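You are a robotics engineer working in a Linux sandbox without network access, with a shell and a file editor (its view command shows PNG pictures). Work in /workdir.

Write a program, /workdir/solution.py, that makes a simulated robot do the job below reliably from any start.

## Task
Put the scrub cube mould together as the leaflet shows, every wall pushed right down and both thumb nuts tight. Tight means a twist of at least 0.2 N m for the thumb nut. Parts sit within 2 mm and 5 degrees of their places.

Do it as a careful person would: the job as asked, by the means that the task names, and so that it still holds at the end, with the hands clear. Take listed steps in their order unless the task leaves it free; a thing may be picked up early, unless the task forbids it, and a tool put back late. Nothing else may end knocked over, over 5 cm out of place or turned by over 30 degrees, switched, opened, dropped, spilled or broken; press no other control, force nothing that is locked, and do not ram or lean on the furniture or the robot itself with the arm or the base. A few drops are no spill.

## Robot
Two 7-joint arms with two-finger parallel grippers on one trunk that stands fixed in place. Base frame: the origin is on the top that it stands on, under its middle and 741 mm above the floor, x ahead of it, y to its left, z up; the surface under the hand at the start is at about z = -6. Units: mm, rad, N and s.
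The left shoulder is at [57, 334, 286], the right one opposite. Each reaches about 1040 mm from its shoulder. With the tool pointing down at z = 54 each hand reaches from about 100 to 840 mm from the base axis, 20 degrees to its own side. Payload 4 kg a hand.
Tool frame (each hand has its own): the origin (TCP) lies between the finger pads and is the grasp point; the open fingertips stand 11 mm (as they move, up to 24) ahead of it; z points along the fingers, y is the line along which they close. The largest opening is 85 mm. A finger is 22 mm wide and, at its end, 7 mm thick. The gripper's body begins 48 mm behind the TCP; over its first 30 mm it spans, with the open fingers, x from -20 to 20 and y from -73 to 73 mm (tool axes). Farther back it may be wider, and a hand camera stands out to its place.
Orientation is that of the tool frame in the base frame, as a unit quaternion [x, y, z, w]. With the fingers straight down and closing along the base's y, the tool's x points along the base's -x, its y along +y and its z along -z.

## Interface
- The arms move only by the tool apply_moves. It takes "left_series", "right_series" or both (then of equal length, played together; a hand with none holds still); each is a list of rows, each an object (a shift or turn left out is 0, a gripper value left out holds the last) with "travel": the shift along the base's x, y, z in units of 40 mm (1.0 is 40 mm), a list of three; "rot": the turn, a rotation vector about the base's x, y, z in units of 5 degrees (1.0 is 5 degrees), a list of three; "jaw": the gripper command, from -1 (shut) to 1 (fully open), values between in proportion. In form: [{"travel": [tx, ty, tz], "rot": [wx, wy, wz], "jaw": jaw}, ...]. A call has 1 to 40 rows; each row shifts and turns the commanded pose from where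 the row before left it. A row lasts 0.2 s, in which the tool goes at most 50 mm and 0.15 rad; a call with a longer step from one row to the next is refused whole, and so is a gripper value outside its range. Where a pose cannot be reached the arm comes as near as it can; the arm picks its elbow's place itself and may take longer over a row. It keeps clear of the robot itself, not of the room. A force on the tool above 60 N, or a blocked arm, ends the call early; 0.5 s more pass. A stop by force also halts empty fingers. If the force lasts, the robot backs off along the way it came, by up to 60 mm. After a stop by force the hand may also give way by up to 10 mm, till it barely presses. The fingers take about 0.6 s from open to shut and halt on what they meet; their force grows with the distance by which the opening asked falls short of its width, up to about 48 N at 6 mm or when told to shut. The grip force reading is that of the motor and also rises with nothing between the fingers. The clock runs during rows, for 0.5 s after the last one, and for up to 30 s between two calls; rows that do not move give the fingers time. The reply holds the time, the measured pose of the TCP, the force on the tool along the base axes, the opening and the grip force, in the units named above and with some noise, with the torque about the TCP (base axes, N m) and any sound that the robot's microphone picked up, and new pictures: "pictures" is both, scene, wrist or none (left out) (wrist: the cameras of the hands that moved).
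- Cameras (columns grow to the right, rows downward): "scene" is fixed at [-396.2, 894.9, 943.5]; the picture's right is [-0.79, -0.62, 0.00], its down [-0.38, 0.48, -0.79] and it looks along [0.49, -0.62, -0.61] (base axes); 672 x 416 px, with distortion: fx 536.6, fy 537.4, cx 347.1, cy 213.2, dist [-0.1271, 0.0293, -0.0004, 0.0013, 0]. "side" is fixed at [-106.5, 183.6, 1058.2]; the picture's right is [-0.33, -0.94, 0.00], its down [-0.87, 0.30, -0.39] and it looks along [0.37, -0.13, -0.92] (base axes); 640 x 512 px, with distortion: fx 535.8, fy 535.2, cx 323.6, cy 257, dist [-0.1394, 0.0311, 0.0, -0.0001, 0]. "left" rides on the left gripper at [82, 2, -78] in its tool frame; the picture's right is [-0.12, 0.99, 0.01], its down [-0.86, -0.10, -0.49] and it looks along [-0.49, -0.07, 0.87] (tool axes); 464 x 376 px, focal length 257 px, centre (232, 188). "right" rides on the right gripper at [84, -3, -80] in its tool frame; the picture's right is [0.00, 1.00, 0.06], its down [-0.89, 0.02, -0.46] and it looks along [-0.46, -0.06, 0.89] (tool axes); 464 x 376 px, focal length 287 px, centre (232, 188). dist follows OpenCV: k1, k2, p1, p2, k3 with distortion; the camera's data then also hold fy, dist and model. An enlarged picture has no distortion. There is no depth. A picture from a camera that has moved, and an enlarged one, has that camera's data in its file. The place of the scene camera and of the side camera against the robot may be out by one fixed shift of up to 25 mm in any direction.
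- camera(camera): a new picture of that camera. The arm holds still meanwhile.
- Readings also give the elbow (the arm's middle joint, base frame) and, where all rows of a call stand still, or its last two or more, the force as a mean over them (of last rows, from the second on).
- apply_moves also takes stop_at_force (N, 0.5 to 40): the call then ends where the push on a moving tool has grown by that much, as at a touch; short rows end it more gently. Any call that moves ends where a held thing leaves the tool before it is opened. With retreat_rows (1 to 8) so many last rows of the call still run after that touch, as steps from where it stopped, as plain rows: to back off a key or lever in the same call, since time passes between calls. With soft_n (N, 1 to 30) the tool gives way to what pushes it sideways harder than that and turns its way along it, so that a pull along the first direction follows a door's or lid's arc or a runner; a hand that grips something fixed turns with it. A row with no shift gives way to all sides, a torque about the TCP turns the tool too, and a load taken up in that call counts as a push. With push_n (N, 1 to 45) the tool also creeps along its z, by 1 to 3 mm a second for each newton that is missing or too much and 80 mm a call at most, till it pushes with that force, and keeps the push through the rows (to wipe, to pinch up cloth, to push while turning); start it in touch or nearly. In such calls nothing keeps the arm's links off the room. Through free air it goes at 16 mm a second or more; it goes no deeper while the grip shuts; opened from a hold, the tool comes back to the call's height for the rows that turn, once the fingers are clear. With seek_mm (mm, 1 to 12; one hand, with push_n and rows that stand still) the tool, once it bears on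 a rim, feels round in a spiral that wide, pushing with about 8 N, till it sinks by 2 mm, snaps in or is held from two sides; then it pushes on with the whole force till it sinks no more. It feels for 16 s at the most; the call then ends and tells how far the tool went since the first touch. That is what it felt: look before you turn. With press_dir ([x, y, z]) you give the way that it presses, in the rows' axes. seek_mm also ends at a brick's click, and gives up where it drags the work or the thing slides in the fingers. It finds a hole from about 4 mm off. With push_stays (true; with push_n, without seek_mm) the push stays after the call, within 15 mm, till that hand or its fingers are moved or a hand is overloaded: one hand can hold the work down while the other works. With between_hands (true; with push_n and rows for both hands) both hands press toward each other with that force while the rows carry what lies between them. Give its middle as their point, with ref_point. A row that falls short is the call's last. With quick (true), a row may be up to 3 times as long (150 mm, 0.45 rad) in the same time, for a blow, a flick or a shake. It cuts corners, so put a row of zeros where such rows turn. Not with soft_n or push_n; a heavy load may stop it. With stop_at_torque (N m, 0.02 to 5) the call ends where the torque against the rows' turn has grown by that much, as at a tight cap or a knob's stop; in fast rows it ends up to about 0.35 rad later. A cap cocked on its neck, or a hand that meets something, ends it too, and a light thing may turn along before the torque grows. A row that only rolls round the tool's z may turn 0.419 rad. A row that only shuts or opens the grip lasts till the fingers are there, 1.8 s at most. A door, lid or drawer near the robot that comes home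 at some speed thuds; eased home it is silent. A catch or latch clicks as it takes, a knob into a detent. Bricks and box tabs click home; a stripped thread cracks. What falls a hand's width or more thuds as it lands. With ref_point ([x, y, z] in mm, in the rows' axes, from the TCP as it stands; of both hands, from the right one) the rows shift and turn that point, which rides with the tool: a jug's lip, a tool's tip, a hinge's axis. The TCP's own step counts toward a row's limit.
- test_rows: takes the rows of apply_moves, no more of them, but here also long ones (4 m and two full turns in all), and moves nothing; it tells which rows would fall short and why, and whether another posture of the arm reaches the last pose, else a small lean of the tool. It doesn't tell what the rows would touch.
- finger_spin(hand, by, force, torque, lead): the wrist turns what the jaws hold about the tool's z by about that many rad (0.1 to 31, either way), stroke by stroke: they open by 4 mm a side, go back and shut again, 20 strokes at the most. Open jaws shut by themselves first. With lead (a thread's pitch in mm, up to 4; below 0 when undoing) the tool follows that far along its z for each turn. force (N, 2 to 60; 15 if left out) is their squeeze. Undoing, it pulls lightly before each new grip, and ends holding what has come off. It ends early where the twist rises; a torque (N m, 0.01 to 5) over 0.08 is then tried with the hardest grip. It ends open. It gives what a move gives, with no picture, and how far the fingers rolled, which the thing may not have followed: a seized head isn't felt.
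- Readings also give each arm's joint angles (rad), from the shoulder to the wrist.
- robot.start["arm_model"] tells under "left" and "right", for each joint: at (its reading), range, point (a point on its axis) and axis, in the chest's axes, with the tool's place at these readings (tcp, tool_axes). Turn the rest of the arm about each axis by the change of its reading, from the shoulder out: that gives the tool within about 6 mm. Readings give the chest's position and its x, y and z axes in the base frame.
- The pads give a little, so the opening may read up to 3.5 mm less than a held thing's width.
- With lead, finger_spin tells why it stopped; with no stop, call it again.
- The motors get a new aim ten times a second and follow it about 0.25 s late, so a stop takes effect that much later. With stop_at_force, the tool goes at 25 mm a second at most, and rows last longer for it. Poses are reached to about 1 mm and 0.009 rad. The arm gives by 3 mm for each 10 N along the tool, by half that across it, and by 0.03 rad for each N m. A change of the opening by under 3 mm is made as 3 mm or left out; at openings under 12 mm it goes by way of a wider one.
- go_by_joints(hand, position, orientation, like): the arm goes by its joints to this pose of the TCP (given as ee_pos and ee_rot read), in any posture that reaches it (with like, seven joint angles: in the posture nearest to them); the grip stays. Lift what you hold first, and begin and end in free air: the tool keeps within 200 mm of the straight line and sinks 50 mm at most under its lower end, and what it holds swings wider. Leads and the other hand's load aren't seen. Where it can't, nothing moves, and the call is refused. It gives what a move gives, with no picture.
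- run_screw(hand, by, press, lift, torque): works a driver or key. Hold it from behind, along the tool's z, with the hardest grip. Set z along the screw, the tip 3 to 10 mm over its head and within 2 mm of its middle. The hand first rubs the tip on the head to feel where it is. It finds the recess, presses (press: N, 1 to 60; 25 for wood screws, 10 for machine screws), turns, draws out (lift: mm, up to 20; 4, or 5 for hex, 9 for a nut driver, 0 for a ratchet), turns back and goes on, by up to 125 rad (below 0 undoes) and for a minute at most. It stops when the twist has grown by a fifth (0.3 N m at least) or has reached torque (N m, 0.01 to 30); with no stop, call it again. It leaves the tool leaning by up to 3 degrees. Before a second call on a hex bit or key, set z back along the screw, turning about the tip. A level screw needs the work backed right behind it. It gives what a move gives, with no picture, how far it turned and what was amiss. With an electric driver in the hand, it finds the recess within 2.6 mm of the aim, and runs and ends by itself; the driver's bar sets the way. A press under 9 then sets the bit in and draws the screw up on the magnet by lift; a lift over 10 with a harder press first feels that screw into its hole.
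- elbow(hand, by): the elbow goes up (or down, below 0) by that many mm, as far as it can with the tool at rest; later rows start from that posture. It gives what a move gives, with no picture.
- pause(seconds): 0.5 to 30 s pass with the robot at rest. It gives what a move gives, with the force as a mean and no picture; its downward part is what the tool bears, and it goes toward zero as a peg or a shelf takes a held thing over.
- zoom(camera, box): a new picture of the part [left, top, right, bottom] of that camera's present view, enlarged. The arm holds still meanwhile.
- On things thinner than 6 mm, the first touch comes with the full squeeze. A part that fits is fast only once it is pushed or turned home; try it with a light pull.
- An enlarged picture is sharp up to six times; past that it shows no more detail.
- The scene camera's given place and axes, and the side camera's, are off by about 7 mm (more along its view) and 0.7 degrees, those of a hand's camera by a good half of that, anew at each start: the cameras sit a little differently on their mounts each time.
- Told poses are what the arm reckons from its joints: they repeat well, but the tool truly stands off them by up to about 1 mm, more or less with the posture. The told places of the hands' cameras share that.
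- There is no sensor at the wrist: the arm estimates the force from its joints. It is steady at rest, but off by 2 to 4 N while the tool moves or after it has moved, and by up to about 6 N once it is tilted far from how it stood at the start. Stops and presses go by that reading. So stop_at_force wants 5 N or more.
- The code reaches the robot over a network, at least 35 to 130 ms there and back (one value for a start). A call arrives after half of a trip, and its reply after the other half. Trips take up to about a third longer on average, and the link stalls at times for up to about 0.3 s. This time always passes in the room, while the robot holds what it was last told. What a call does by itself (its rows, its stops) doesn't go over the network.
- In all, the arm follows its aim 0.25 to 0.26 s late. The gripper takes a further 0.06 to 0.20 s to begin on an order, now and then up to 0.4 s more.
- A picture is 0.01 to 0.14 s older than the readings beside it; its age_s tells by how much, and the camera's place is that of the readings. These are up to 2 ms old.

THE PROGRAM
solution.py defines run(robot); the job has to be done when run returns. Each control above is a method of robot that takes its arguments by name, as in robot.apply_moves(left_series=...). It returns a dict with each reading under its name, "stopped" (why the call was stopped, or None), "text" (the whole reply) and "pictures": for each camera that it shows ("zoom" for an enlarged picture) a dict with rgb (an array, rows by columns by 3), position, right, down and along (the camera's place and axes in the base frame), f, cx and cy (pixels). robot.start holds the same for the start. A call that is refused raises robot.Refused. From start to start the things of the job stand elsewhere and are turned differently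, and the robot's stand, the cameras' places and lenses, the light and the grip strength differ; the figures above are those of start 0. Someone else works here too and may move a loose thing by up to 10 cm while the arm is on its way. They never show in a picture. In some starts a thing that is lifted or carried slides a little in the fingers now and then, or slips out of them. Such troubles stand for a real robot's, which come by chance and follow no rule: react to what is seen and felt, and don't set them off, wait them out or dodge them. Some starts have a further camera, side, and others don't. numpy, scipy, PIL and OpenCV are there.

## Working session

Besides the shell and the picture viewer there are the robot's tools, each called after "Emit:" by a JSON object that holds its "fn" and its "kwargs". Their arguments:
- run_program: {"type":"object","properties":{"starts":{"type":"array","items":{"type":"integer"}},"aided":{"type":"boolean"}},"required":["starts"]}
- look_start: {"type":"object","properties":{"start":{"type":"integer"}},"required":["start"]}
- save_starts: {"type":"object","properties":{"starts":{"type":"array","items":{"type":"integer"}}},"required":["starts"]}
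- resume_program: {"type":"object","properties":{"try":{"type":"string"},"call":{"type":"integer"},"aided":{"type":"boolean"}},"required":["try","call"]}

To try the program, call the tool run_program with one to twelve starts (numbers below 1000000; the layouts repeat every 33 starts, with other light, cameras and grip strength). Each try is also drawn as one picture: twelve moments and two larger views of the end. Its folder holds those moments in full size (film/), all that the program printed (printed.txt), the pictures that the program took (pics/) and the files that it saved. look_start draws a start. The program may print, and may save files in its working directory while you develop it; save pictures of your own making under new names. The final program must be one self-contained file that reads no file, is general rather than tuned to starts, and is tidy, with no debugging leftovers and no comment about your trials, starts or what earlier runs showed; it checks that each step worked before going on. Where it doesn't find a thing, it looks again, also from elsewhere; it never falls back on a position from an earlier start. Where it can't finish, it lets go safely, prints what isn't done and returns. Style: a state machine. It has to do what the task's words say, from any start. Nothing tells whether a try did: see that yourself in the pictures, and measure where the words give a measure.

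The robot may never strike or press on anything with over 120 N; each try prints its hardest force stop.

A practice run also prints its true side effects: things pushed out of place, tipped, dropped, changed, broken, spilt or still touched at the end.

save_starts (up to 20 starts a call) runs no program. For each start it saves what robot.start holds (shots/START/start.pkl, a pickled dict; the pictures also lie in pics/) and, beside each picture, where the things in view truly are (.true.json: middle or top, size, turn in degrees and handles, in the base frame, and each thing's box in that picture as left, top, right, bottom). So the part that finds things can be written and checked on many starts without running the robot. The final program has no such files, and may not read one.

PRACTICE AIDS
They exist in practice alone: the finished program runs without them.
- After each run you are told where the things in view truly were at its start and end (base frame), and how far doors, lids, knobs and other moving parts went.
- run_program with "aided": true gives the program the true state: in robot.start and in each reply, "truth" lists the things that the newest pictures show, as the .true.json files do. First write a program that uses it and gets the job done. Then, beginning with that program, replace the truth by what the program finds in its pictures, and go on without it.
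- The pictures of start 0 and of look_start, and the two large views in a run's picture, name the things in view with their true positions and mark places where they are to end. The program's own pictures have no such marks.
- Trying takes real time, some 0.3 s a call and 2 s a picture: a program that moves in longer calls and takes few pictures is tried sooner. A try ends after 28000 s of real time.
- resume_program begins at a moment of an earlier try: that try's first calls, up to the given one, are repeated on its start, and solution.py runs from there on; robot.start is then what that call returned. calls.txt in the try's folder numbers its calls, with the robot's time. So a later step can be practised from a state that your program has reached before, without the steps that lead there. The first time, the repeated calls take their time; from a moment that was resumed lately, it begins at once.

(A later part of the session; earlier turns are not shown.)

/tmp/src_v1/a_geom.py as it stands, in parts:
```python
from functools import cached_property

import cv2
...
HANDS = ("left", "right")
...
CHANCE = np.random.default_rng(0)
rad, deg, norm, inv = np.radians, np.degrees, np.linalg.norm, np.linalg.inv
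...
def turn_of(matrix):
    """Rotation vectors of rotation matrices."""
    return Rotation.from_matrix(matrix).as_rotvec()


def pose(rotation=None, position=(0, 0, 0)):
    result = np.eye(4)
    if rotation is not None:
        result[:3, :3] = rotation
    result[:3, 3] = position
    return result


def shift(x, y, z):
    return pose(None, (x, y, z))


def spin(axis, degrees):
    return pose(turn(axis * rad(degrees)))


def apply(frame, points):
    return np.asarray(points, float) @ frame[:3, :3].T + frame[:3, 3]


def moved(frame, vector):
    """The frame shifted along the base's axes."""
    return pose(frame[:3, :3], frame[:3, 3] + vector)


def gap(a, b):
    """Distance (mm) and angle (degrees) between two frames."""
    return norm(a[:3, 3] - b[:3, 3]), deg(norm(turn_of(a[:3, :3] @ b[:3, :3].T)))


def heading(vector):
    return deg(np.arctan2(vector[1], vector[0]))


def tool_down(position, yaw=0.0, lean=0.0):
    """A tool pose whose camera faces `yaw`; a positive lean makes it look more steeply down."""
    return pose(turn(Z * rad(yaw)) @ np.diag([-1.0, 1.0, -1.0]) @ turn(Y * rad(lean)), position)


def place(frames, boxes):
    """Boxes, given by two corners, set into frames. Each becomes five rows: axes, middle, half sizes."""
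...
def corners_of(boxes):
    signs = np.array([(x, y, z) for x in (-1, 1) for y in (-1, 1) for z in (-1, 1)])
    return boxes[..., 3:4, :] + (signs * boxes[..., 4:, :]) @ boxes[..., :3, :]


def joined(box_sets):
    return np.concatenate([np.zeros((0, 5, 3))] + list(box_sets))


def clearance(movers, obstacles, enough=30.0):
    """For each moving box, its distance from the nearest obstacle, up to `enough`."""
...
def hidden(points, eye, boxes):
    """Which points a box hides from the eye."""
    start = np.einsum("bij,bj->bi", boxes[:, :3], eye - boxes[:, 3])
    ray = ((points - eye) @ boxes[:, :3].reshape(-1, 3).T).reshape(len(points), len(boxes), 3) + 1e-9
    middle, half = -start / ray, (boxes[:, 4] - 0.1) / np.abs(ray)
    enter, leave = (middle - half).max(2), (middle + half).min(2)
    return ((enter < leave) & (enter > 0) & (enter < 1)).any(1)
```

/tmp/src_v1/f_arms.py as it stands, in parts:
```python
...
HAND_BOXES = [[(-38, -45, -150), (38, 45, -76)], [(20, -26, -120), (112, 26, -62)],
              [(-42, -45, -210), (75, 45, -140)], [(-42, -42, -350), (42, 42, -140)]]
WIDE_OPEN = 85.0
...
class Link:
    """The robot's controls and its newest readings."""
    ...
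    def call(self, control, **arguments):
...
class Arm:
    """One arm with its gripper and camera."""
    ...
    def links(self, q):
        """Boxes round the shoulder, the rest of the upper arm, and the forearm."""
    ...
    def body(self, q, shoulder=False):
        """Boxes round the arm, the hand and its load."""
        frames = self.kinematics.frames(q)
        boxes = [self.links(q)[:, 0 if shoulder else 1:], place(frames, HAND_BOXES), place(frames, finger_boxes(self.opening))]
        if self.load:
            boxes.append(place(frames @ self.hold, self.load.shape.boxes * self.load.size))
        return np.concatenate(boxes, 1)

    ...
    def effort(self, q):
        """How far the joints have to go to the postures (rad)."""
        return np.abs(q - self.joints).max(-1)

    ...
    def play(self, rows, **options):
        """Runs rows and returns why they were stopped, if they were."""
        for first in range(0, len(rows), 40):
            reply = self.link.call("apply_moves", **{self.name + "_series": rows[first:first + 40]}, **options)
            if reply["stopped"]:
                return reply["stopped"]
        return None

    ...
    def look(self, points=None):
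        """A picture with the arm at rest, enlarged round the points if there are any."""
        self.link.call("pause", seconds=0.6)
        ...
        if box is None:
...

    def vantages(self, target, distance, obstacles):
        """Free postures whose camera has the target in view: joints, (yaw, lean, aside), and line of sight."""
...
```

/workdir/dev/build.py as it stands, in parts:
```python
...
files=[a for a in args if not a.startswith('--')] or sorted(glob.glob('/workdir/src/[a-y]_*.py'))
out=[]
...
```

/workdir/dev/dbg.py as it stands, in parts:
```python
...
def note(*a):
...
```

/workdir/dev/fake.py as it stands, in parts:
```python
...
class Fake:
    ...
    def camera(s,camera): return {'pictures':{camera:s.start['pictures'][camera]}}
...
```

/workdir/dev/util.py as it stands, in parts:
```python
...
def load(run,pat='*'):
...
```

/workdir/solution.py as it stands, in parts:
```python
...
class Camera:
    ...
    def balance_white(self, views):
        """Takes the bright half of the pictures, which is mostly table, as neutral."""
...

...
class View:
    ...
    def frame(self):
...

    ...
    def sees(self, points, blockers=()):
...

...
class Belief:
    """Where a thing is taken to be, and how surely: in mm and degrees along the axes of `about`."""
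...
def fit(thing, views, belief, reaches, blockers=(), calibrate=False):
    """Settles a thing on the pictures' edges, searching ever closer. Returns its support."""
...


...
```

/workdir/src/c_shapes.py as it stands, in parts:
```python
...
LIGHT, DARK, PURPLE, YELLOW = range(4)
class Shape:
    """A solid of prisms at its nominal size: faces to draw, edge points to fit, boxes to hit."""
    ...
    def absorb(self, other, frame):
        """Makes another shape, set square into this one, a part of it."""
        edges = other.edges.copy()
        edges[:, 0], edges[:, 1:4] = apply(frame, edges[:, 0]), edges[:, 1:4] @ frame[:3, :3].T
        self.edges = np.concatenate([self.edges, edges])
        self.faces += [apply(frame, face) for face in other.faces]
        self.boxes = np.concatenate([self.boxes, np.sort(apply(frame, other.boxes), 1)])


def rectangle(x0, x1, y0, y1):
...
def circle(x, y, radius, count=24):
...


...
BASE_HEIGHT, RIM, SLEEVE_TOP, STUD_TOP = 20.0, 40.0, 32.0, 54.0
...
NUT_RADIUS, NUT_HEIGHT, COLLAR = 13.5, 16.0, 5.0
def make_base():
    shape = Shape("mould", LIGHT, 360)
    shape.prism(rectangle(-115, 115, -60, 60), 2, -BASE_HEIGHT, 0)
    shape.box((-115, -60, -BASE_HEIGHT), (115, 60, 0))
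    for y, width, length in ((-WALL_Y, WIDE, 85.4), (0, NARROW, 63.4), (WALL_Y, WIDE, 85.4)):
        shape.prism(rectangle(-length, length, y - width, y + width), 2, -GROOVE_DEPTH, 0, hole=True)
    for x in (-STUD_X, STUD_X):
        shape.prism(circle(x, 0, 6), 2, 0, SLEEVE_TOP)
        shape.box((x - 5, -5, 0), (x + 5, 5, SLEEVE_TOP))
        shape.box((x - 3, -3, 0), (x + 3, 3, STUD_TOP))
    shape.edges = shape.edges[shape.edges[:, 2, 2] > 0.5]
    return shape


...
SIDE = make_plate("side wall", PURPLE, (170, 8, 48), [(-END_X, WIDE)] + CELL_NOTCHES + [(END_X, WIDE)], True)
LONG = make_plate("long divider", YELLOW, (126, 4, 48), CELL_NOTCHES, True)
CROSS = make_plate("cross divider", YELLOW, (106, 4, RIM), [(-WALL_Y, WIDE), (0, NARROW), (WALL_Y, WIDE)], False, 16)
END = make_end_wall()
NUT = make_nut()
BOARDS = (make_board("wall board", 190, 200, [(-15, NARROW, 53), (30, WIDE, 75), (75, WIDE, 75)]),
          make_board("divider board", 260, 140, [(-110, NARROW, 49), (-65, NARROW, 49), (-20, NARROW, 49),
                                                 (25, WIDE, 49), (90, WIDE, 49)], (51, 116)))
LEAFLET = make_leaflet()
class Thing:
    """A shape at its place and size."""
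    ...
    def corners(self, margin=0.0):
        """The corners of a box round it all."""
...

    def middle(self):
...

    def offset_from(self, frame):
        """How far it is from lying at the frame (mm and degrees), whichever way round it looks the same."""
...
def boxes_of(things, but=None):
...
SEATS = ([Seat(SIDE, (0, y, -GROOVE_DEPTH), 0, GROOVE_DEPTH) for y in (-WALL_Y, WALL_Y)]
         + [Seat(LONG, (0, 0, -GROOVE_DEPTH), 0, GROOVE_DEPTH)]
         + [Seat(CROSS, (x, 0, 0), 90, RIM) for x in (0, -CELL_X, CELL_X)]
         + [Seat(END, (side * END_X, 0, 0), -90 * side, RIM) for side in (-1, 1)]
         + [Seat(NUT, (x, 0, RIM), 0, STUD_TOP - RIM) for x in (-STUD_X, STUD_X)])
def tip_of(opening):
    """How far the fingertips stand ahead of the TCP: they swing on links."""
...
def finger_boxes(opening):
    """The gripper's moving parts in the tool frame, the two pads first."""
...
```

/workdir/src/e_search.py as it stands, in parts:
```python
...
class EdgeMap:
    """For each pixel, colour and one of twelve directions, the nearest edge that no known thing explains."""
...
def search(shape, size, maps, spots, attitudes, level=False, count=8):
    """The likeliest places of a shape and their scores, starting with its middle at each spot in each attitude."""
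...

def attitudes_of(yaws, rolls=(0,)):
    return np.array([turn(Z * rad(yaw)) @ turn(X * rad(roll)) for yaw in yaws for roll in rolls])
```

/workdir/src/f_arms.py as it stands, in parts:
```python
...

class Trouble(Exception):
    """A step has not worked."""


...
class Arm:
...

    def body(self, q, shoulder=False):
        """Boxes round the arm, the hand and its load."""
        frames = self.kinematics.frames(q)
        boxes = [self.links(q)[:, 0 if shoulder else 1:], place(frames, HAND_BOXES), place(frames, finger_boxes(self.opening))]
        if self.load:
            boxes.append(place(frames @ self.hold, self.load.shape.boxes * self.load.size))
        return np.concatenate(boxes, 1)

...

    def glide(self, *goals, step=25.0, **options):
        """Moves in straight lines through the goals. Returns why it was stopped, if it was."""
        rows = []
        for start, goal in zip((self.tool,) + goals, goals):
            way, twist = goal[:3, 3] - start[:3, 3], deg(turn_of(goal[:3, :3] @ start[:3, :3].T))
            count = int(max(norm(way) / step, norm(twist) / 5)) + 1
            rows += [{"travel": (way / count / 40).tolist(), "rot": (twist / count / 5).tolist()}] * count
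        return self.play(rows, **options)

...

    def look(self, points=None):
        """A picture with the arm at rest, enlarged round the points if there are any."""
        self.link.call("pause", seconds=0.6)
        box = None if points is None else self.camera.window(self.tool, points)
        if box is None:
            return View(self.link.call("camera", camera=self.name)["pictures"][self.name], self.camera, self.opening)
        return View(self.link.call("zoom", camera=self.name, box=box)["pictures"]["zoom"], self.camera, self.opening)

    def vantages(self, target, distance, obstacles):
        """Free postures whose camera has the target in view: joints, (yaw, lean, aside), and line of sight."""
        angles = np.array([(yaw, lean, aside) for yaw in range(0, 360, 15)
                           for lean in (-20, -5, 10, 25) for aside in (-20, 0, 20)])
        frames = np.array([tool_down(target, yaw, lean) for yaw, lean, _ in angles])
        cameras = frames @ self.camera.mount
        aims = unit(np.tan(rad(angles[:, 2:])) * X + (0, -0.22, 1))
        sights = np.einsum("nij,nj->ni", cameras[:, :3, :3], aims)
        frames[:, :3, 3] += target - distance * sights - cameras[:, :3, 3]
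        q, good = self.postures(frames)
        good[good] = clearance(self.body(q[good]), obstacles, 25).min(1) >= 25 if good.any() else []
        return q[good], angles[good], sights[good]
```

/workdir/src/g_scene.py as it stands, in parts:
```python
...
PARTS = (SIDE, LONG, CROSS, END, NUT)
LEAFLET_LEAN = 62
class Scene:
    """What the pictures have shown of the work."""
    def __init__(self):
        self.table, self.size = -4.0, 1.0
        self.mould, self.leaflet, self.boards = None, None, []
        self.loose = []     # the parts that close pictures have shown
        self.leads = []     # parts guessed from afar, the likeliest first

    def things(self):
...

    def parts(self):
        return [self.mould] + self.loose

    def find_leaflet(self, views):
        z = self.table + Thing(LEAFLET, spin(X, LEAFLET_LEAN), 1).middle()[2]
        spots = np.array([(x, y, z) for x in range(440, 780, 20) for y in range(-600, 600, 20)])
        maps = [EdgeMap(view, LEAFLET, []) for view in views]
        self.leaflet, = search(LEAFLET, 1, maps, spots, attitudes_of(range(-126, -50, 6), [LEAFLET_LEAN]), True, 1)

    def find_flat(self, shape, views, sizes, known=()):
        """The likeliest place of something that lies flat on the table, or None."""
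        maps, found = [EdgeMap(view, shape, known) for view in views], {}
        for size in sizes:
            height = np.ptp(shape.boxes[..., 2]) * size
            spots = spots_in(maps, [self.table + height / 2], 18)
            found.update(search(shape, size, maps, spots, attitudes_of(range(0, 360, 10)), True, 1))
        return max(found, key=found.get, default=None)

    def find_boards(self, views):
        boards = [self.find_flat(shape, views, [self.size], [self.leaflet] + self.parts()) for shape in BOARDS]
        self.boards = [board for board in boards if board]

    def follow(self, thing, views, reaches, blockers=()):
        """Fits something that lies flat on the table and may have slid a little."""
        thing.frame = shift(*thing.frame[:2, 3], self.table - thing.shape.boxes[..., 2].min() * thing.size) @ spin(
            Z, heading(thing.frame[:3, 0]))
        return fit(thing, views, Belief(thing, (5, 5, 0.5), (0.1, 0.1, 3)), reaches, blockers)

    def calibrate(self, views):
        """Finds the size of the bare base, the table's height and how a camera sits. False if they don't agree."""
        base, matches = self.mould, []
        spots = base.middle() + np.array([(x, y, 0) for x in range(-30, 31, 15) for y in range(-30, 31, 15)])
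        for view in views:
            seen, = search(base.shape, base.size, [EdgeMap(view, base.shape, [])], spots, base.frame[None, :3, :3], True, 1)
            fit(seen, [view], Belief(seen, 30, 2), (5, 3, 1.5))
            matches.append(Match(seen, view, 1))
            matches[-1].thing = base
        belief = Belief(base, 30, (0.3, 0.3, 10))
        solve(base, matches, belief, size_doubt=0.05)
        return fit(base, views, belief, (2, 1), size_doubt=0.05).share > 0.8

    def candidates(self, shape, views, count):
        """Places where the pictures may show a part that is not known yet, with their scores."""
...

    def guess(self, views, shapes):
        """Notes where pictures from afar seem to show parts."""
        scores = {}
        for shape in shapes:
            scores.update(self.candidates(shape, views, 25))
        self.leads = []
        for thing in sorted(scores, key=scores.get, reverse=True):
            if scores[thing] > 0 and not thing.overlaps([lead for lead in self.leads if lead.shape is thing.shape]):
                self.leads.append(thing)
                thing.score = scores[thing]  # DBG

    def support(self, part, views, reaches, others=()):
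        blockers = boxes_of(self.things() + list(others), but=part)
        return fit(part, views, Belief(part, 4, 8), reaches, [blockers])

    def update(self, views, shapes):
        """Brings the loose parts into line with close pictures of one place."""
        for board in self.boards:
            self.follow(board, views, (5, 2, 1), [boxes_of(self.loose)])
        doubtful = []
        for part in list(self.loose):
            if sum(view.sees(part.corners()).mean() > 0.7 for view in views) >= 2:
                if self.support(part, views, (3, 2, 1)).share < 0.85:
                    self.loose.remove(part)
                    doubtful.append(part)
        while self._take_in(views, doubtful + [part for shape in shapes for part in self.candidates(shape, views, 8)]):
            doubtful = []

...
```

```bash
cd /workdir && python - <<'EOF'
p='src/g_scene.py'; s=open(p).read()
s=s.replace("        self.leads = []     # parts guessed from afar, the likeliest first\n","")
a=s.index("    def find_leaflet"); b=s.index("    def calibrate")
s=s[:a]+'''    def find_leaflet(self, views):
        spots = grid((440, 780), (-600, 600), 20, self.table + Thing(LEAFLET, spin(X, LEAFLET_LEAN), 1).middle()[2])
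        maps = [EdgeMap(view, LEAFLET, []) for view in views]
        self.leaflet, = search(LEAFLET, 1, maps, spots, attitudes_of(range(-126, -50, 6), [LEAFLET_LEAN]), True, 1)

    def find_flat(self, shape, views, sizes):
        """The likeliest place of something that lies flat on the table."""
        maps, found = [EdgeMap(view, shape, [self.leaflet]) for view in views], {}
        for size in sizes:
            spots = grid((90, 470), (-560, 600), 20, self.table + np.ptp(shape.boxes[..., 2]) * size / 2)
            spots = spots[np.any([view.sees(spots) for view in views], 0)]
            found.update(search(shape, size, maps, spots, attitudes_of(range(0, shape.period, 10)), True, 1))
        return max(found, key=found.get)

    def follow(self, thing, views, blockers):
        """Fits something that lies flat on the table and may have slid a little."""
        height = self.table - thing.shape.boxes[..., 2].min() * thing.size
        thing.frame = shift(*thing.frame[:2, 3], height) @ spin(Z, heading(thing.frame[:3, 0]))
        return fit(thing, views, Belief(thing, (5, 5, 0.5), (0.1, 0.1, 3)), (4, 2, 1), blockers)

    def refind_mould(self, views):
        """Follows the mould if the pictures show its place, and searches them if it has left that."""
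        blockers = [boxes_of(self.loose)]
        support = self.follow(self.mould, views, blockers)
        if support.tried > 300 and support.share < 0.7:
            other = self.find_flat(self.mould.shape, views, [self.size])
            if self.follow(other, views, blockers).share > max(support.share, 0.55):
                self.mould.frame = other.frame

'''+s[b:]
a=s.index("    def guess"); b=s.index("    def support")
s=s[:a]+s[b:]
s=s.replace('''        for board in self.boards:
            self.follow(board, views, (5, 2, 1), [boxes_of(self.loose)])
''','''        self.refind_mould(views)
        for board in self.boards:
            self.follow(board, views, [boxes_of(self.loose)])
''')
s=s.replace('''    def parts(self):
        return [self.mould] + self.loose
''','''    def parts(self):
        return [self.mould] + self.loose

    def loose_like(self, shape):
        return [part for part in self.loose if part.shape is shape]
''')
open(p,'w').write(s)
p='src/e_search.py'; s=open(p).read()
s=s.replace("def attitudes_of",'''def grid(xs, ys, spacing, z):
    return np.array([(x, y, z) for x in range(*xs, spacing) for y in range(*ys, spacing)])


def attitudes_of''')
open(p,'w').write(s)
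p='src/g_scene.py'; s=open(p).read()
s=s.replace("np.array([(x, y, 0) for x in range(-30, 31, 15) for y in range(-30, 31, 15)])","grid((-30, 31), (-30, 31), 15, 0)")
open(p,'w').write(s)
p='src/c_shapes.py'; s=open(p).read()
s=s.replace('Shape("mould", LIGHT, 360)','Shape("mould", LIGHT)')
s=s.replace("""np.sort(apply(frame, other.boxes), 1)])
""","""np.sort(apply(frame, other.boxes), 1)])
        self.period = 360
""")
open(p,'w').write(s)
p='src/f_arms.py'; s=open(p).read()
s=s.replace('''    def body(self, q, shoulder=False):
        """Boxes round the arm, the hand and its load."""
        frames = self.kinematics.frames(q)
        boxes = [self.links(q)[:, 0 if shoulder else 1:], place(frames, HAND_BOXES), place(frames, finger_boxes(self.opening))]
''','''    def body(self, q, shoulder=False):
        """Boxes round the arm, the hand and its load."""
        frames = self.kinematics.frames(q)
        boxes = [self.links(q)[:, 0 if shoulder else 1:], hand_at(frames, self.opening)]
''')
s=s.replace('''class Trouble(''','''def hand_at(frames, opening):
    return place(frames, np.concatenate([finger_boxes(opening), HAND_BOXES]))


class Trouble(''')
s=s.replace("for lean in (-20, -5, 10, 25) for aside","for lean in (-35, -20, -5, 10, 25) for aside")
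open(p,'w').write(s)
EOF
cat > src/h_plan.py <<'EOF'
from g_scene import *  # DEV


# ------------------------------------------------------------------- grips

PAD_DEPTH = 10.0    # from the fingertip to the middle of the pad's end


class Grips:
    """Ways to hold a part across one width: tool frames in the part's frame, and what each one costs."""

    def __init__(self, width, play, attitudes, pads):
        self.width, self.opening = width, width + play
        back = shift(0, 0, PAD_DEPTH - tip_of(width))
        self.frames = np.array([shift(*pad[:3]) @ attitude @ back for pad in pads for attitude in attitudes])
        self.costs = np.repeat([pad[3] for pad in pads], len(attitudes))


def grips_for(shape, size):
    """All grips on a shape. A pad is given by the place of its end's middle, and a cost."""
    about_y = [spin(Y, angle) for angle in range(0, 360, 15)]
    across_y = [attitude @ spin(Z, flip) for attitude in about_y for flip in (0, 180)]
    if shape is NUT:
        kinds = [(2 * NUT_RADIUS * size, [spin(Z, twist) @ attitude for twist in range(0, 360, 30) for attitude in about_y],
                  [(0, 0, NUT_HEIGHT * size + rise, cost) for rise, cost in ((-5.5, 0.2), (-2.5, 0), (1.5, 0.3))])]
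    else:
        (end, face, _), top = shape.boxes[:, 1].max(0) * size, (48 if shape in (SIDE, LONG) else RIM) * size
        face = min(face, 4 * size)
        xs = [x * size for x in (-68, -50, -37, -18, 0, 18, 37, 50, 68) if abs(x) * size < end - 8]
        on_faces = [(x, 0, z, 0.02 * abs(x)) for x in xs for z in (top - PAD_DEPTH, PAD_DEPTH)]
        if shape is CROSS:
            on_faces += [(0, 0, top + 16 * size + rise, cost) for rise, cost in ((-3, -0.5), (0, 0))]
        kinds = [(2 * face, across_y, on_faces)]
        for side in (-1, 1):
            kinds.append((top, [spin(X, -90 * side) @ spin(Z, flip) for flip in (0, 180)],
                          [(x, side * (face + beyond - PAD_DEPTH), top / 2, 0.5 + 0.01 * abs(x) - 0.05 * beyond)
                           for x in xs if abs(x) > 30 * size for beyond in (0, 6)]))
        if shape is END:
            kinds.append((32 * size, [spin(Z, 90) @ attitude for attitude in across_y],
                          [(0, y * size, top - 3.5, 0.03 * (y - 20)) for y in (20, 24, 29)]))
    return [Grips(width, play, attitudes, pads) for width, attitudes, pads in kinds for play in (12, 7)]


# ---------------------------------------------------------------- planning

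# The arms keep low over the far side of the table, and off the robot's trunk and shoulders.
KEEP_OUT = place(pose(), [[(380, -2000, 605), (900, 2000, 900)], [(640, -2000, 0), (900, 2000, 900)],
                          [(-300, 640, 0), (190, 2000, 330)],
                          [(-100, -55, 0), (75, 55, 150)], [(-300, -35, 0), (45, 35, 900)],
                          [(8, 278, 0), (112, 382, 335)], [(8, -382, 0), (112, -278, 335)]])
CLUTTER = 80.0      # nothing but the leaflet stands higher than this over the table
CARRY_HEIGHT = CLUTTER + 22
HANDOVER_COST = 8.0


class Grasp:
    """One arm's grip on one part."""

    def __init__(self, cost, arm, part, grips, index):
        self.cost, self.arm, self.part = cost, arm, part
        self.grip, self.width, self.opening = grips.frames[index], grips.width, grips.opening


class Planner:
    """Chooses grips and takes the arms through free air."""

    def __init__(self, arms, scene):
        self.arms, self.scene = arms, scene
        self.rests = {arm: arm.postures(tool_down((280, 600 * arm.side, 240), 170 * arm.side))[0][0] for arm in arms}

    def other(self, arm):
        return self.arms[arm is self.arms[0]]

    def obstacles(self, arm, posture=None, floor=0.0):
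        """What an arm must not touch, with the other arm as it is or in the given posture."""
        other, scene = self.other(arm), self.scene
        ground = [[(-500, -2000, -100), (900, 2000, scene.table + floor)]]
        if not scene.leaflet:
            ground.append([(440, -2000, 0), (900, 2000, 200)])
        return joined([KEEP_OUT, place(pose(), ground), boxes_of(scene.things()),
                       *other.body(other.joints if posture is None else posture, shoulder=True)])

    def travel(self, arm, posture):
        if arm.effort(posture) > 0.01:
            arm.travel(posture, self.obstacles(arm, floor=CLUTTER))

    def go(self, arm, frame):
        q, good = arm.postures(frame)
        if not good[0]:
            raise Trouble(f"the {arm.name} arm cannot reach its goal")
        self.travel(arm, q[0])

    def park(self, arm):
        if gap(arm.tool, arm.kinematics.frames(self.rests[arm])[0])[0] > 10:
            self.travel(arm, self.rests[arm])

    def standoff(self, frames):
        """The tool frames drawn back along the fingers till the hand is over everything."""
        lowest = corners_of(hand_at(frames, 40))[..., 2].min((-1, -2))
        back = np.maximum((self.scene.table + CARRY_HEIGHT - lowest) / np.maximum(-frames[..., 2, 2], 0.4), 55)
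        result = frames.copy()
        result[..., :3, 3] -= back[..., None] * frames[..., :3, 2]
        return result

    def way_cost(self, arm, ways, opening, obstacles):
        """What it costs to pass through each row of tool frames: more where it is narrow, endless where it is barred."""
        room, last = np.full(len(ways), 6.0), None
        for frames in np.swapaxes(ways, 0, 1):
            alive = room > 0.5
            if alive.any():
                room[alive] = np.minimum(room[alive], clearance(hand_at(frames[alive], opening), obstacles, 6).min(1))
            alive, q = room > 0.5, np.zeros((len(ways), 7))
            if alive.any():
                q[alive], good = arm.postures(frames[alive])
                good &= clearance(arm.links(q[alive])[:, 1:], obstacles, 10).min(1) >= 10
                room[alive] *= good & (last is None or np.abs(q - last)[alive].max(1) < 1.2)
            last = q
        return np.where(room > 0.5, 2 / np.maximum(room, 0.5), np.inf)

    def work_cost(self, arm, frames, opening, swing=()):
        """What it costs to come to each tool frame, to lift from it and to roll the tool by each `swing` there."""
        cost = np.where(frames[:, 2, 2] < -0.45, 4 * (1 + frames[:, 2, 2]), np.inf)
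        frames = frames[np.isfinite(cost)]
        ways = [frames, frames @ shift(0, 0, -20), self.standoff(frames), shift(0, 0, CARRY_HEIGHT) @ frames,
                shift(0, 0, 20) @ frames] + [frames @ spin(Z, angle) for angle in swing]
        obstacles = self.obstacles(arm, self.rests[self.other(arm)])
        cost[np.isfinite(cost)] += self.way_cost(arm, np.stack(ways, 1), opening, obstacles)
        return cost

    def spin_cost(self, arm, frames):
        """What it costs to run a nut down from each tool frame."""
        cost = np.where(frames[:, 2, 2] < -0.99, 0.0, np.inf)
        swing = (-50, -100, -50, 0, 50, 100)
        cost[cost == 0] = self.work_cost(arm, frames[cost == 0], 2 * NUT_RADIUS * self.scene.size + 12, swing)
        return cost

    def seat_costs(self, arm, seat, grips, opening):
        """What it costs to set a part into its seat: a row for each grip, a column for each way round."""
        frames = seat.frames(self.scene.mould) @ grips[:, None]
        flat = frames.reshape(-1, 4, 4)
        if seat.shape is NUT:
            flat = shift(0, 0, 6) @ flat
            return np.minimum(self.spin_cost(arm, flat), self.work_cost(arm, flat, opening) + 3).reshape(frames.shape[:2])
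        return self.work_cost(arm, flat, opening).reshape(frames.shape[:2])

    def choose_grasp(self, seat, whim):
        """The best way to pick up a part for the seat. `whim` lets other ways win now and then."""
        best, mould = None, self.scene.mould
        over_mould = place(mould.frame, [np.array([(-115, -60, 0), (115, 60, 100)]) * mould.size])
        for part in self.scene.loose_like(seat.shape):
            spare = 20.0 * (clearance(part.boxes(), over_mould).min() > 0)
            for grips, arm in product(grips_for(part.shape, part.size), self.arms):
                costs = spare + grips.costs + self.work_cost(arm, part.frame @ grips.frames, grips.opening)
                costs += whim * CHANCE.random(len(costs))
                costs[costs >= (best.cost if best else np.inf)] = np.inf
                onward = self.seat_costs(arm, seat, grips.frames[np.isfinite(costs)], grips.opening)
                costs[np.isfinite(costs)] += onward.min(1, initial=HANDOVER_COST)
                if costs.min() < (best.cost if best else np.inf):
                    best = Grasp(costs.min(), arm, part, grips, costs.argmin())
        return best

    def views_of(self, arm, target, distance, radius):
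        """Pictures of a place from three sides."""
        self.park(self.other(arm))
        arm.set_jaws(WIDE_OPEN)
        q, _, sights = arm.vantages(target, distance, self.obstacles(arm, floor=CLUTTER))
        if not len(q):
            raise Trouble(f"the {arm.name} arm cannot get a view")
        costs, views = 6 * np.maximum(sights[:, 2] + 0.8, 0) + 0.5 * CHANCE.random(len(q)), []
        for _ in range(3):
            best = (costs + arm.effort(q)).argmin()
            self.travel(arm, q[best])
            views.append(arm.look(target + np.insert(circle(0, 0, radius, 8), 2, 0, 1)))
            costs += 5 * np.maximum(0.65 - norm(sights - sights[best], axis=1), 0)
        return views

    def post_watcher(self, arm, frames):
        """Brings the free hand to where it sees the load from the side while the arm is at the tool frames."""
        watcher, postures = self.other(arm), arm.postures(frames)[0]
        points = Thing(arm.load.shape, frames[0] @ arm.hold, arm.load.size).points()[::4]
        watcher.set_jaws(WIDE_OPEN)
        q, _, sights = watcher.vantages(points.mean(0), 280, self.obstacles(watcher, postures, CLUTTER))
        if not len(q):
            return None
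        hand = hand_at(frames[0], arm.opening)
        blind = np.array([hidden(points, points.mean(0) - 280 * sight, hand).mean() for sight in sights])
        self.travel(watcher, q[(4 * blind - 3 * np.abs(sights @ frames[0, :3, 1]) + 0.3 * watcher.effort(q)).argmin()])
        return watcher
EOF
cat > src/i_job.py <<'EOF'
from h_plan import *  # DEV


# ----------------------------------------------------------- state machine

# Where each hand takes its overview from: x, y, yaw and lean.
STATIONS = {"left": [(270, 20, 0, -25), (240, -10, 100, 10), (295, 190, 100, 10), (240, 390, 100, 10)],
            "right": [(240, -440, -100, 10), (295, -240, -100, 10), (330, -240, -10, -20), (240, -40, -100, 10)]}
# The views of the base that calibrate a camera: yaw from the way to the shoulder, lean and distance.
CALIBRATION_VIEWS = [(70, -5, 200), (35, -20, 230), (0, 25, 210), (-35, 10, 330), (-70, -5, 200)]
STILL = {"travel": [0, 0, 0]}
TIGHT = 0.4         # N m, twice the twist that is asked for
PATIENCE = 8        # troubles that one step may meet


class State(Enum):
    START, SURVEY, CALIBRATE, FIND, INSPECT, PICK, HAND_OVER, CARRY, ALIGN, LOCATE = (auto() for _ in range(10))
    INSERT, REGRIP, SCREW, TIGHTEN, CHECK, RECOVER, FINISH, GIVE_UP, DONE = (auto() for _ in range(9))


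class Job:
    """Each state is a method of its name, which returns the next state or raises Trouble."""

    def __init__(self, robot):
        self.link = Link(robot)
        self.arms = [Arm(self.link, name) for name in HANDS]
        self.scene = Scene()
        self.planner = Planner(self.arms, self.scene)
        self.seats = list(SEATS)            # those still empty; the first is being filled
        self.calibrated = False
        self.overview, self.visited = [], []    # the survey's pictures, and the places in them already inspected
        self.lead = None                    # a place that needs a close look
        self.grasp = self.watcher = None
        self.way_round = 0                  # which of the seat's frames the held part goes to
        self.troubles = 0

    def run(self):
        state = State.START
        while state is not State.DONE:
            note(state.name)  # DBG
            try:
                state = getattr(self, state.name.lower())()
            except Trouble as trouble:
                print(f"{state.name.lower()}: {trouble}")
                note("TROUBLE", trouble)  # DBG
                self.troubles += 1
                if state is State.GIVE_UP:
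                    return
                state = State.RECOVER if self.troubles <= PATIENCE else State.GIVE_UP

    @property
    def arm(self):
        return self.grasp.arm

    @property
    def part(self):
        return self.grasp.part

    @property
    def seat(self):
        return self.seats[0]

    def missing(self):
        """The shapes of which fewer parts are known than are needed."""
        needed = [seat.shape for seat in self.seats]
        return [shape for shape in PARTS if len(self.scene.loose_like(shape)) < needed.count(shape)]

    # ---- finding

    def start(self):
        for arm in self.arms:
            arm.glide(tool_down((min(arm.tool[0, 3], 300), arm.tool[1, 3], 250)), step=45)
        return State.SURVEY

    def survey(self):
        """Pictures of the whole table, from other places each time that something has gone wrong."""
        self.overview, self.visited = [], []
        for arm in self.arms:
            self.planner.park(self.planner.other(arm))
            arm.set_jaws(WIDE_OPEN)
            views = []
            for station in STATIONS[arm.name]:
                tries = station + CHANCE.normal(0, (15, 25, 12, 5), (30, 4)) * np.linspace(self.troubles > 0, 2, 30)[:, None]
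                q, good = arm.postures([tool_down((x, y, 270), yaw, lean) for x, y, yaw, lean in tries])
                good &= clearance(arm.body(q), self.planner.obstacles(arm), 20).min(1) >= 20
                if good.any():
                    self.planner.travel(arm, q[good][0])
                    views.append(arm.look())
            if views and not self.calibrated:
                arm.camera.balance_white(views)
            self.overview += views
        self.scene.find_leaflet(self.overview)
        if not self.calibrated:
            return State.CALIBRATE
        self.scene.refind_mould(self.overview)
        return State.FIND

    def calibrate(self):
        """Measures the bare base, and on it each hand's camera."""
        scene = self.scene
        base = scene.mould = scene.find_flat(make_base(), self.overview, (0.95, 1.05))
        sizes, views = [], []
        for arm in self.arms[::-1]:
            self.planner.park(self.planner.other(arm))
            to_shoulder = heading(arm.kinematics.shoulder - base.middle())
            for yaw, lean, distance in CALIBRATION_VIEWS:
                q, angles, _ = arm.vantages(base.frame[:3, 3], distance, self.planner.obstacles(arm, floor=CLUTTER))
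                if len(q):
                    off = np.abs((angles - (to_shoulder - yaw * arm.side, lean, 0) + 180) % 360 - 180)
                    self.planner.travel(arm, q[(off @ (1, 3, 2)).argmin()])
                    views.append(arm.look(base.points()))
            own = [view for view in views if view.camera is arm.camera]
            if len(own) < 3 or not scene.calibrate(own):
                raise Trouble("the base has not been found")
            sizes.append(base.size)
            note("cal", arm.name, base.size * 1000, base.frame[:3, 3], arm.camera.correction[:3, 3])  # DBG
        scene.size = base.size = np.mean(sizes)
        for arm in self.arms:
            own = [view for view in views if view.camera is arm.camera]
            fit(base, own, Belief(base, 2, (0.1, 0.1, 1)), (2, 1), size_doubt=1e-5)
        scene.table = base.frame[2, 3] - BASE_HEIGHT * scene.size
        scene.boards = [scene.find_flat(shape, self.overview, [scene.size]) for shape in BOARDS]
        note("leaflet", scene.leaflet.frame[:3, 3], "boards", *[b.middle() for b in scene.boards], "table", scene.table)  # DBG
        self.calibrated = True
        return State.FIND

    def find(self):
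        """Decides where to look next, until the parts are known."""
        if self.lead is None and self.overview and self.missing() and len(self.visited) < 6:
            for guess in self.scene.candidates(self.missing()[0], self.overview, 40):
                if all(norm(guess.middle() - place) > 40 for place in self.visited):
                    self.lead = guess.middle()
                    break
        if self.lead is not None:
            return State.INSPECT
        if self.scene.loose_like(self.seat.shape):
            return State.PICK
        if self.overview:
            self.overview = []
            raise Trouble(f"no {self.seat.shape.kind} has been found")
        return State.SURVEY

    def inspect(self):
        place_, self.lead = self.lead, None
        self.visited.append(place_)
        note("inspect", place_)  # DBG
        views = self.planner.views_of(self.arms[int(place_[1] < 0)], place_, 260, 120)
        self.scene.update(views, self.missing())
        return State.FIND

    def locate(self):
        """Looks for the mould with the free hand."""
        self.withdraw(self.arm)
        views = self.planner.views_of(self.planner.other(self.arm), self.scene.mould.middle(), 340, 250)
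        self.scene.refind_mould(views)
        return State.CARRY

    # ---- fetching

    def withdraw(self, arm):
        """Takes a hand up out of the work: straight up with a load, else open and back along the fingers."""
        tool = arm.tool
        lowest = corners_of(arm.body(arm.joints))[..., 2].min()
        if lowest < self.scene.table + CARRY_HEIGHT - 3:
            if arm.load:
                arm.glide(moved(tool, 20 * Z), step=6)
            elif self.grasp and arm.opening < self.grasp.opening - 3:
                arm.set_jaws(self.grasp.opening)
            goal = moved(tool, (self.scene.table + CARRY_HEIGHT - lowest) * Z) if arm.load else self.planner.standoff(tool)
            arm.glide(goal)

    def take(self, grasp):
        """Goes to a part, has a last look at it and closes the fingers on it."""
        arm, part = grasp.arm, grasp.part
        arm.set_jaws(WIDE_OPEN)
        self.planner.go(arm, self.planner.standoff(part.frame @ grasp.grip))
        other = self.planner.other(arm)
        blockers = [boxes_of(self.scene.things(), but=part), hand_at(other.tool, other.opening)]
        before = part.frame  # DBG
        support = fit(part, [arm.look(part.corners(5))], Belief(part, 1.5, 1.5), (4, 2, 1), blockers)
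        note("last look", support.share, support.tried, part.frame[:3, 3] - before[:3, 3], gap(part.frame, before)[1])  # DBG
        if support.share < 0.6:
            raise Trouble(f"the {part.shape.kind} is not where it was")
        arm.set_jaws(grasp.opening)
        arm.glide(part.frame @ grasp.grip @ shift(0, 0, -35))
        if arm.feel(part.frame @ grasp.grip, force=12) and gap(arm.tool, part.frame @ grasp.grip)[0] > 3:
            raise Trouble(f"the fingers have met something on their way to the {part.shape.kind}")
        arm.set_jaws(0)
        if abs(arm.opening - grasp.width) > 2.5:
            arm.set_jaws(grasp.opening)
            raise Trouble(f"the fingers have not closed on the {part.shape.kind}")
        arm.load, arm.hold = part, inv(grasp.grip)

    def pick(self):
        self.overview = []
        self.grasp = self.planner.choose_grasp(self.seat, 0.3 * self.troubles)
        part = self.grasp.part if self.grasp else self.scene.loose_like(self.seat.shape)[0]
        self.lead = part.middle()
        self.scene.loose.remove(part)
        if not self.grasp:
            raise Trouble(f"no grip reaches the {part.shape.kind}")
        note("grasp", part.shape.kind, self.arm.name, self.grasp.cost, part.middle(), "grip", self.grasp.grip[:3, 3], self.grasp.grip[:3, 2], self.grasp.opening)  # DBG
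        self.planner.park(self.planner.other(self.arm))
        self.take(self.grasp)
        self.lead = None
        self.withdraw(self.arm)
        return State.CARRY

    def hand_over(self):
        raise Trouble("no handover yet")

    # ---- fitting

    def over_seat(self, height):
        """The tool frame that has the held part so high over its seat."""
        return moved(self.seat.frames(self.scene.mould)[self.way_round], height * Z) @ inv(self.arm.hold)

    def carry(self):
        arm, planner = self.arm, self.planner
        costs = planner.seat_costs(arm, self.seat, inv(arm.hold)[None], self.grasp.opening)[0]
        if not np.isfinite(costs).any():
            return State.HAND_OVER
        frames = self.seat.frames(self.scene.mould)
        self.way_round = (costs + 0.2 * arm.effort(arm.postures(frames @ inv(arm.hold))[0])).argmin()
        high = self.over_seat(self.scene.table + CARRY_HEIGHT - frames[0, 2, 3] + 5)
        planner.park(planner.other(arm))
        planner.go(arm, high)
        down = self.over_seat(0)
        self.watcher = planner.post_watcher(arm, np.array([self.over_seat(self.seat.entry), high, down, planner.standoff(down)]))
        return State.ALIGN

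    def measure(self, belief, reaches):
        """Fits the mould and the part in the same pictures, and tells how well each is borne out."""
        scene, arm, part = self.scene, self.arm, self.part
        hand = hand_at(arm.tool, arm.opening)
        points = np.concatenate([part.corners(8), Thing(part.shape, self.seat.frames(scene.mould)[0], part.size).corners(30)])
        views = [arm.look(points)]
        shares = [scene.follow(scene.mould, views, [part.boxes()]).share]
        if self.watcher:
            view, twin = self.watcher.look(points), Thing(scene.mould.shape, scene.mould.frame, scene.size)
            shares.append(scene.follow(twin, [view], [part.boxes(), hand]).share)
            view.told = scene.mould.frame @ inv(twin.frame) @ view.told
            views.append(view)
        support = fit(part, views, belief, reaches, [scene.mould.boxes(), hand])
        e = inv(self.seat.frames(scene.mould)[self.way_round]) @ part.frame  # DBG
        note("measure", np.array(shares), support.share, support.tried, "off", e[:3, 3], deg(turn_of(e[:3, :3])), "mould", scene.mould.frame[:3, 3], twin.frame[:3, 3] - scene.mould.frame[:3, 3] if self.watcher else "")  # DBG
        return np.mean(shares), support.share

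    def align(self):
        """Brings the part to just over its seat, measuring again until it is in line."""
        arm, part = self.arm, self.part
        for _ in range(4):
            part.frame = arm.tool @ arm.hold
            mould_share, part_share = self.measure(Belief(part, (4, 0.6, 4), (0.6, 6, 0.6), arm.tool), (6, 3, 1.5, 1))
            if mould_share < 0.55:
                self.mould_lost = True
                raise Trouble("the mould is not where it was")
            if part_share < 0.55:
                raise Trouble(f"the {part.shape.kind} is not seen in the fingers")
            note("slid", (inv(arm.tool) @ part.frame @ inv(arm.hold))[:3, 3], deg(turn_of((inv(arm.tool) @ part.frame @ inv(arm.hold))[:3, :3])))  # DBG
            arm.hold = inv(arm.tool) @ part.frame
            goal = self.over_seat(self.seat.entry * part.size + 4)
            distance, angle = gap(arm.tool, goal)
            if distance < 1.5 and angle < 0.8:
                break
            arm.glide(goal, step=15)
        return State.INSERT

    def insert(self):
        """Lowers the part into its seat and pushes it right down."""
        arm, entry = self.arm, self.seat.entry * self.part.size
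        arm.feel(self.over_seat(entry + 1), self.over_seat(-1), force=10, step=2)
        if self.part.shape is NUT:
            note("nut height", arm.tool[2, 3] - self.over_seat(0)[2, 3])  # DBG
            if arm.tool[2, 3] > self.over_seat(entry - 2)[2, 3]:
                raise Trouble("the nut has not gone onto its stud")
            return State.SCREW if np.isfinite(self.planner.spin_cost(arm, self.over_seat(6)[None])[0]) else State.REGRIP
        note("touch", arm.tool[:3, 3] - self.over_seat(0)[:3, 3])  # DBG
        arm.play([STILL] * 10, push_n=min(30 + 8 * self.troubles, 45), press_dir=[0, 0, -1])
        note("pushed", arm.tool[:3, 3] - self.over_seat(0)[:3, 3])  # DBG
        if arm.tool[2, 3] > self.over_seat(2)[2, 3]:
            raise Trouble(f"the {self.part.shape.kind} has not gone right down")
        return State.CHECK

    def regrip(self):
        raise Trouble("no regrip yet")

    def screw(self):
        """Runs the nut down till its twist rises."""
        arm, square = self.arm, self.arm.tool[:3, :3]
        arm.load = None
        for _ in range(6):
            stopped = self.link.call("finger_spin", hand=arm.name, by=31, force=15, lead=1.0, torque=0.12)["stopped"]
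            note("spun", deg(turn_of(square.T @ arm.tool[:3, :3])), arm.tool[:3, 3] - self.over_seat(0)[:3, 3])  # DBG
            arm.glide(pose(square, arm.tool[:3, 3]))
            if stopped:
                return State.TIGHTEN
        raise Trouble("the nut does not come down")

    def tighten(self):
        """Twists the nut tight, bearing down on it so that the mould does not turn along."""
        arm, square = self.arm, self.arm.tool
        for _ in range(5):
            arm.set_jaws(0)
            arm.play([STILL] * 4, push_n=20)
            stopped = arm.play([{"rot": [0, 0, -0.4]}] * 40, push_n=20, stop_at_torque=TIGHT)
            note("twisted", deg(turn_of(square[:3, :3].T @ arm.tool[:3, :3])))  # DBG
            arm.set_jaws(self.grasp.opening)
            arm.glide(square)
            if stopped:
                return State.CHECK
        raise Trouble("the nut does not get tight")

    def check(self):
        """Lets go, and sees that the part sits in its seat."""
        part, mould = self.part, self.scene.mould
        self.arm.load = None
        self.withdraw(self.arm)
        self.arm.set_jaws(WIDE_OPEN)
        part.frame = self.seat.frames(mould)[self.way_round]
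        share = self.measure(Belief(part, 3, 3), (4, 2, 1))[1]
        distance, angle = part.offset_from(self.seat.frames(mould)[0])
        if share < 0.5 or distance > 1.5 or angle > (8 if part.shape is NUT else 3):
            self.lead = part.middle()
            raise Trouble(f"the {part.shape.kind} does not sit in its place")
        mould.shape.absorb(part.shape, self.seats.pop(0).local)
        self.troubles = 0
        return State.FIND if self.seats else State.FINISH

    # ---- endings

    def recover(self):
        """Gets the hands clear, and goes on from what they still hold."""
        self.link.call("pause", seconds=1.0)
        for arm in self.arms:
            if arm.load and arm.opening < self.grasp.width / 2:
                arm.load, self.lead = None, np.r_[arm.tool[:2, 3], self.scene.table + 25]
            self.withdraw(arm)
        if not self.calibrated:
            return State.SURVEY
        if self.grasp and self.arm.load:
            lost, self.mould_lost = getattr(self, "mould_lost", False), False
            return State.LOCATE if lost else State.CARRY
        return State.FIND if self.seats else State.FINISH

    def finish(self):
        for arm in (self.planner.other(self.arm), self.arm):
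            self.planner.park(arm)
        print("The mould is put together and both nuts are tight.")
        return State.DONE

    def give_up(self):
        print("Not done:", ", ".join(seat.shape.kind for seat in self.seats))
        return State.DONE


def run(robot):
    Job(robot).run()
EOF
python - <<'EOF'
p='/workdir/src/a_geom.py'; s=open(p).read()
s=s.replace("from functools import cached_property\n","from enum import Enum\nfrom functools import cached_property\nfrom itertools import product\n"); open(p,'w').write(s)
p='/workdir/src/i_job.py'; s=open(p).read()
a=s.index("class State(Enum)"); b=s.index("class Job")
s=s[:a].rstrip()+'''

State = Enum("State", "START SURVEY CALIBRATE FIND INSPECT LOCATE PICK HAND_OVER CARRY ALIGN INSERT "
                      "REGRIP SCREW TIGHTEN CHECK RECOVER FINISH GIVE_UP DONE")


'''+s[b:]
open(p,'w').write(s)
p='/workdir/src/f_arms.py'; s=open(p).read()
a=s.index("    def glide"); b=s.index("    def look")
s=s[:a]+'''    def _rows(self, goals, step):
        rows = []
        for start, goal in zip((self.tool,) + goals, goals):
            way, twist = goal[:3, 3] - start[:3, 3], deg(turn_of(goal[:3, :3] @ start[:3, :3].T))
            count = int(max(norm(way) / step, norm(twist) / 7)) + 1
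            rows += [{"travel": (way / count / 40).tolist(), "rot": (twist / count / 5).tolist()}] * count
        return rows

    def glide(self, *goals, step=25.0):
        """Moves in straight lines through the goals."""
        stopped = self.play(self._rows(goals, step))
        if stopped:
            raise Trouble(f"the {self.name} arm was stopped: {stopped}")

    def feel(self, *goals, force, step=5.0):
        """Moves slowly through the goals. True if a touch has ended that."""
        return bool(self.play(self._rows(goals, step), stop_at_force=force))

    def set_jaws(self, opening):
        if abs(opening - self.opening) > 1:
            self.play([{"jaw": float(np.clip(2 * opening / WIDE_OPEN - 1, -1, 1))}])

'''+s[b:]
open(p,'w').write(s)
s=open('/workdir/dev/build.py').read()
s=s.replace("out=[]","if not clean and 'dev/dbg.py' not in files: files.insert(1,'/workdir/dev/dbg.py')\nout=[]"); open('/workdir/dev/build.py','w').write(s)
EOF
python dev/build.py && wc -l solution.py
```

```text
1699 solution.py
```

Emit:
{"fn": "run_program", "kwargs": {"starts": [0,9]}}

```text
start 0: the program ran to its end; ended at 1272 s after 637 calls; force stops 0; side effects: none; picture: runs/010_start0/film.png
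truly, at the start (base frame, mm): mould base middle [208.0, 40.0, 28.0], turned -108.0 degrees; side wall middle [368.0, 427.0, 23.0], turned 87.0 degrees; long divider middle [314.0, 427.0, 23.0], turned 85.0 degrees; side wall middle [410.0, 425.0, 23.0], turned 87.0 degrees; cross divider middle [230.0, -133.0, 27.0], turned 168.0 degrees; cross divider middle [223.0, -176.0, 27.0], turned 167.0 degrees; cross divider middle [220.0, -201.0, 27.0], turned 173.0 degrees; end wall middle [213.0, -258.0, 20.0], turned 173.0 degrees; end wall middle [231.0, -381.0, 1.0], turned 127.0 degrees; thumb nut middle [280.0, 458.0, 9.0], turned 165.0 degrees; thumb nut middle [264.0, 304.0, 1.0], turned 81.0 degrees; mould leaflet middle [536.0, -22.0, 126.0], turned -90.0 degrees; wall board middle [340.0, 428.0, 2.0], turned -93.0 degrees; divider board middle [218.0, -220.0, 12.0], turned -97.0 degrees; lilac sampler box left lid wing middle [515.0, 300.0, 660.0], turned to 0.0 degrees (shut 90.0, open 0.0); lilac sampler box left back ear middle [498.0, 220.0, 660.0], turned to 0.0 degrees (shut 90.0, open 0.0)
truly, at the end (base frame, mm): mould base middle [208.0, 40.0, 28.0], turned -108.0 degrees; side wall middle [240.0, 29.0, 27.0], turned 72.0 degrees; long divider middle [205.0, 40.0, 27.0], turned 72.0 degrees; side wall middle [175.0, 50.0, 27.0], turned 72.0 degrees; cross divider middle [230.0, -133.0, 27.0], turned 168.0 degrees; cross divider middle [223.0, -176.0, 27.0], turned 167.0 degrees; cross divider middle [220.0, -201.0, 27.0], turned 173.0 degrees; end wall middle [213.0, -258.0, 20.0], turned 173.0 degrees; end wall middle [231.0, -381.0, 1.0], turned 127.0 degrees; thumb nut middle [280.0, 458.0, 9.0], turned 165.0 degrees; thumb nut middle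 [264.0, 304.0, 1.0], turned 81.0 degrees; washcloth middle [356.0, 636.0, 12.0], its own corners [[254.0, 650.0, -3.0], [341.0, 581.0, -3.0], [522.0, 661.0, -3.0], [316.0, 739.0, -1.0]], 38% lying open; wall board middle [340.0, 428.0, 2.0], turned -93.0 degrees
truly, parts that move: lilac sampler box left lid wing turns from 90 (shut) to 0 (open) degrees: 0 at the start, 0 to 0 on the way, 0 at the end; lilac sampler box left back ear turns from 90 (shut) to 0 (open) degrees: 0 at the start, 0 to 0 on the way, 0 at the end; lilac sampler box left side turns from 90 (shut) to 0 (open) degrees: 0 at the start, 0 to 0 on the way, 0 at the end
check: the long divider does not sit in its place
find: no long divider has been found
find: no long divider has been found
find: no long divider has been found
find: no long divider has been found
inspect: the right arm finds no free way
find: no long divider has been found
inspect: the right arm finds no free way
find: no long divider has been found
Not done: long divider, cross divider, cross divider, cross divider, end wall, end wall, thumb nut, thumb nut

start 9: the program ran to its end; ended at 521 s after 259 calls; force stops 0; side effects: none; picture: runs/010_start9/film.png
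truly, at the start (base frame, mm): mould base middle [218.0, -14.0, 28.0], turned -80.0 degrees; side wall middle [299.0, 327.0, 23.0], turned 94.0 degrees; long divider middle [240.0, 344.0, 23.0], turned 95.0 degrees; side wall middle [343.0, 331.0, 23.0], turned 94.0 degrees; cross divider middle [284.0, -198.0, 27.0], turned -176.0 degrees; cross divider middle [283.0, -273.0, 27.0], turned -175.0 degrees; cross divider middle [286.0, -304.0, 27.0], turned -174.0 degrees; end wall middle [293.0, -365.0, 19.0], turned -174.0 degrees; end wall middle [373.0, -444.0, 1.0], turned -155.0 degrees; thumb nut middle [163.0, 350.0, 2.0], turned -99.0 degrees; thumb nut middle [185.0, 205.0, -1.0], turned -144.0 degrees; mould leaflet middle [611.0, -57.0, 124.0], turned -93.0 degrees; divider board middle [288.0, -323.0, 11.0], turned -84.0 degrees; wall board middle [269.0, 325.0, 0.0], turned -86.0 degrees
truly, at the end (base frame, mm): mould base middle [218.0, -14.0, 28.0], turned -80.0 degrees; side wall middle [182.0, -20.0, 27.0], turned 100.0 degrees; long divider middle [212.0, 317.0, 1.0], turned 102.0 degrees; side wall middle [254.0, -8.0, 27.0], turned 100.0 degrees; cross divider middle [284.0, -198.0, 27.0], turned -176.0 degrees; cross divider middle [283.0, -273.0, 27.0], turned -175.0 degrees; cross divider middle [286.0, -304.0, 27.0], turned -174.0 degrees; end wall middle [293.0, -365.0, 19.0], turned -174.0 degrees; end wall middle [373.0, -444.0, 1.0], turned -155.0 degrees; thumb nut middle [163.0, 350.0, 2.0], turned -99.0 degrees; thumb nut middle [185.0, 205.0, -1.0], turned -144.0 degrees; wall board middle [269.0, 325.0, 0.0], turned -85.0 degrees; washcloth middle [282.0, 558.0, 10.0], its own corners [[179.0, 556.0, -6.0], [276.0, 501.0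, -6.0], [442.0, 609.0, -6.0], [226.0, 653.0, -3.0]], 38% lying open; divider board middle [288.0, -323.0, 11.0], turned -84.0 degrees
carry: the right arm was stopped: stopped (right hand): the held thing left the tool; the commanded pose is now the measured one
pick: no grip reaches the long divider
pick: no grip reaches the long divider
pick: no grip reaches the long divider
pick: no grip reaches the long divider
pick: no grip reaches the long divider
pick: no grip reaches the long divider
pick: no grip reaches the long divider
pick: no grip reaches the long divider
Not done: long divider, cross divider, cross divider, cross divider, end wall, end wall, thumb nut, thumb nut
```

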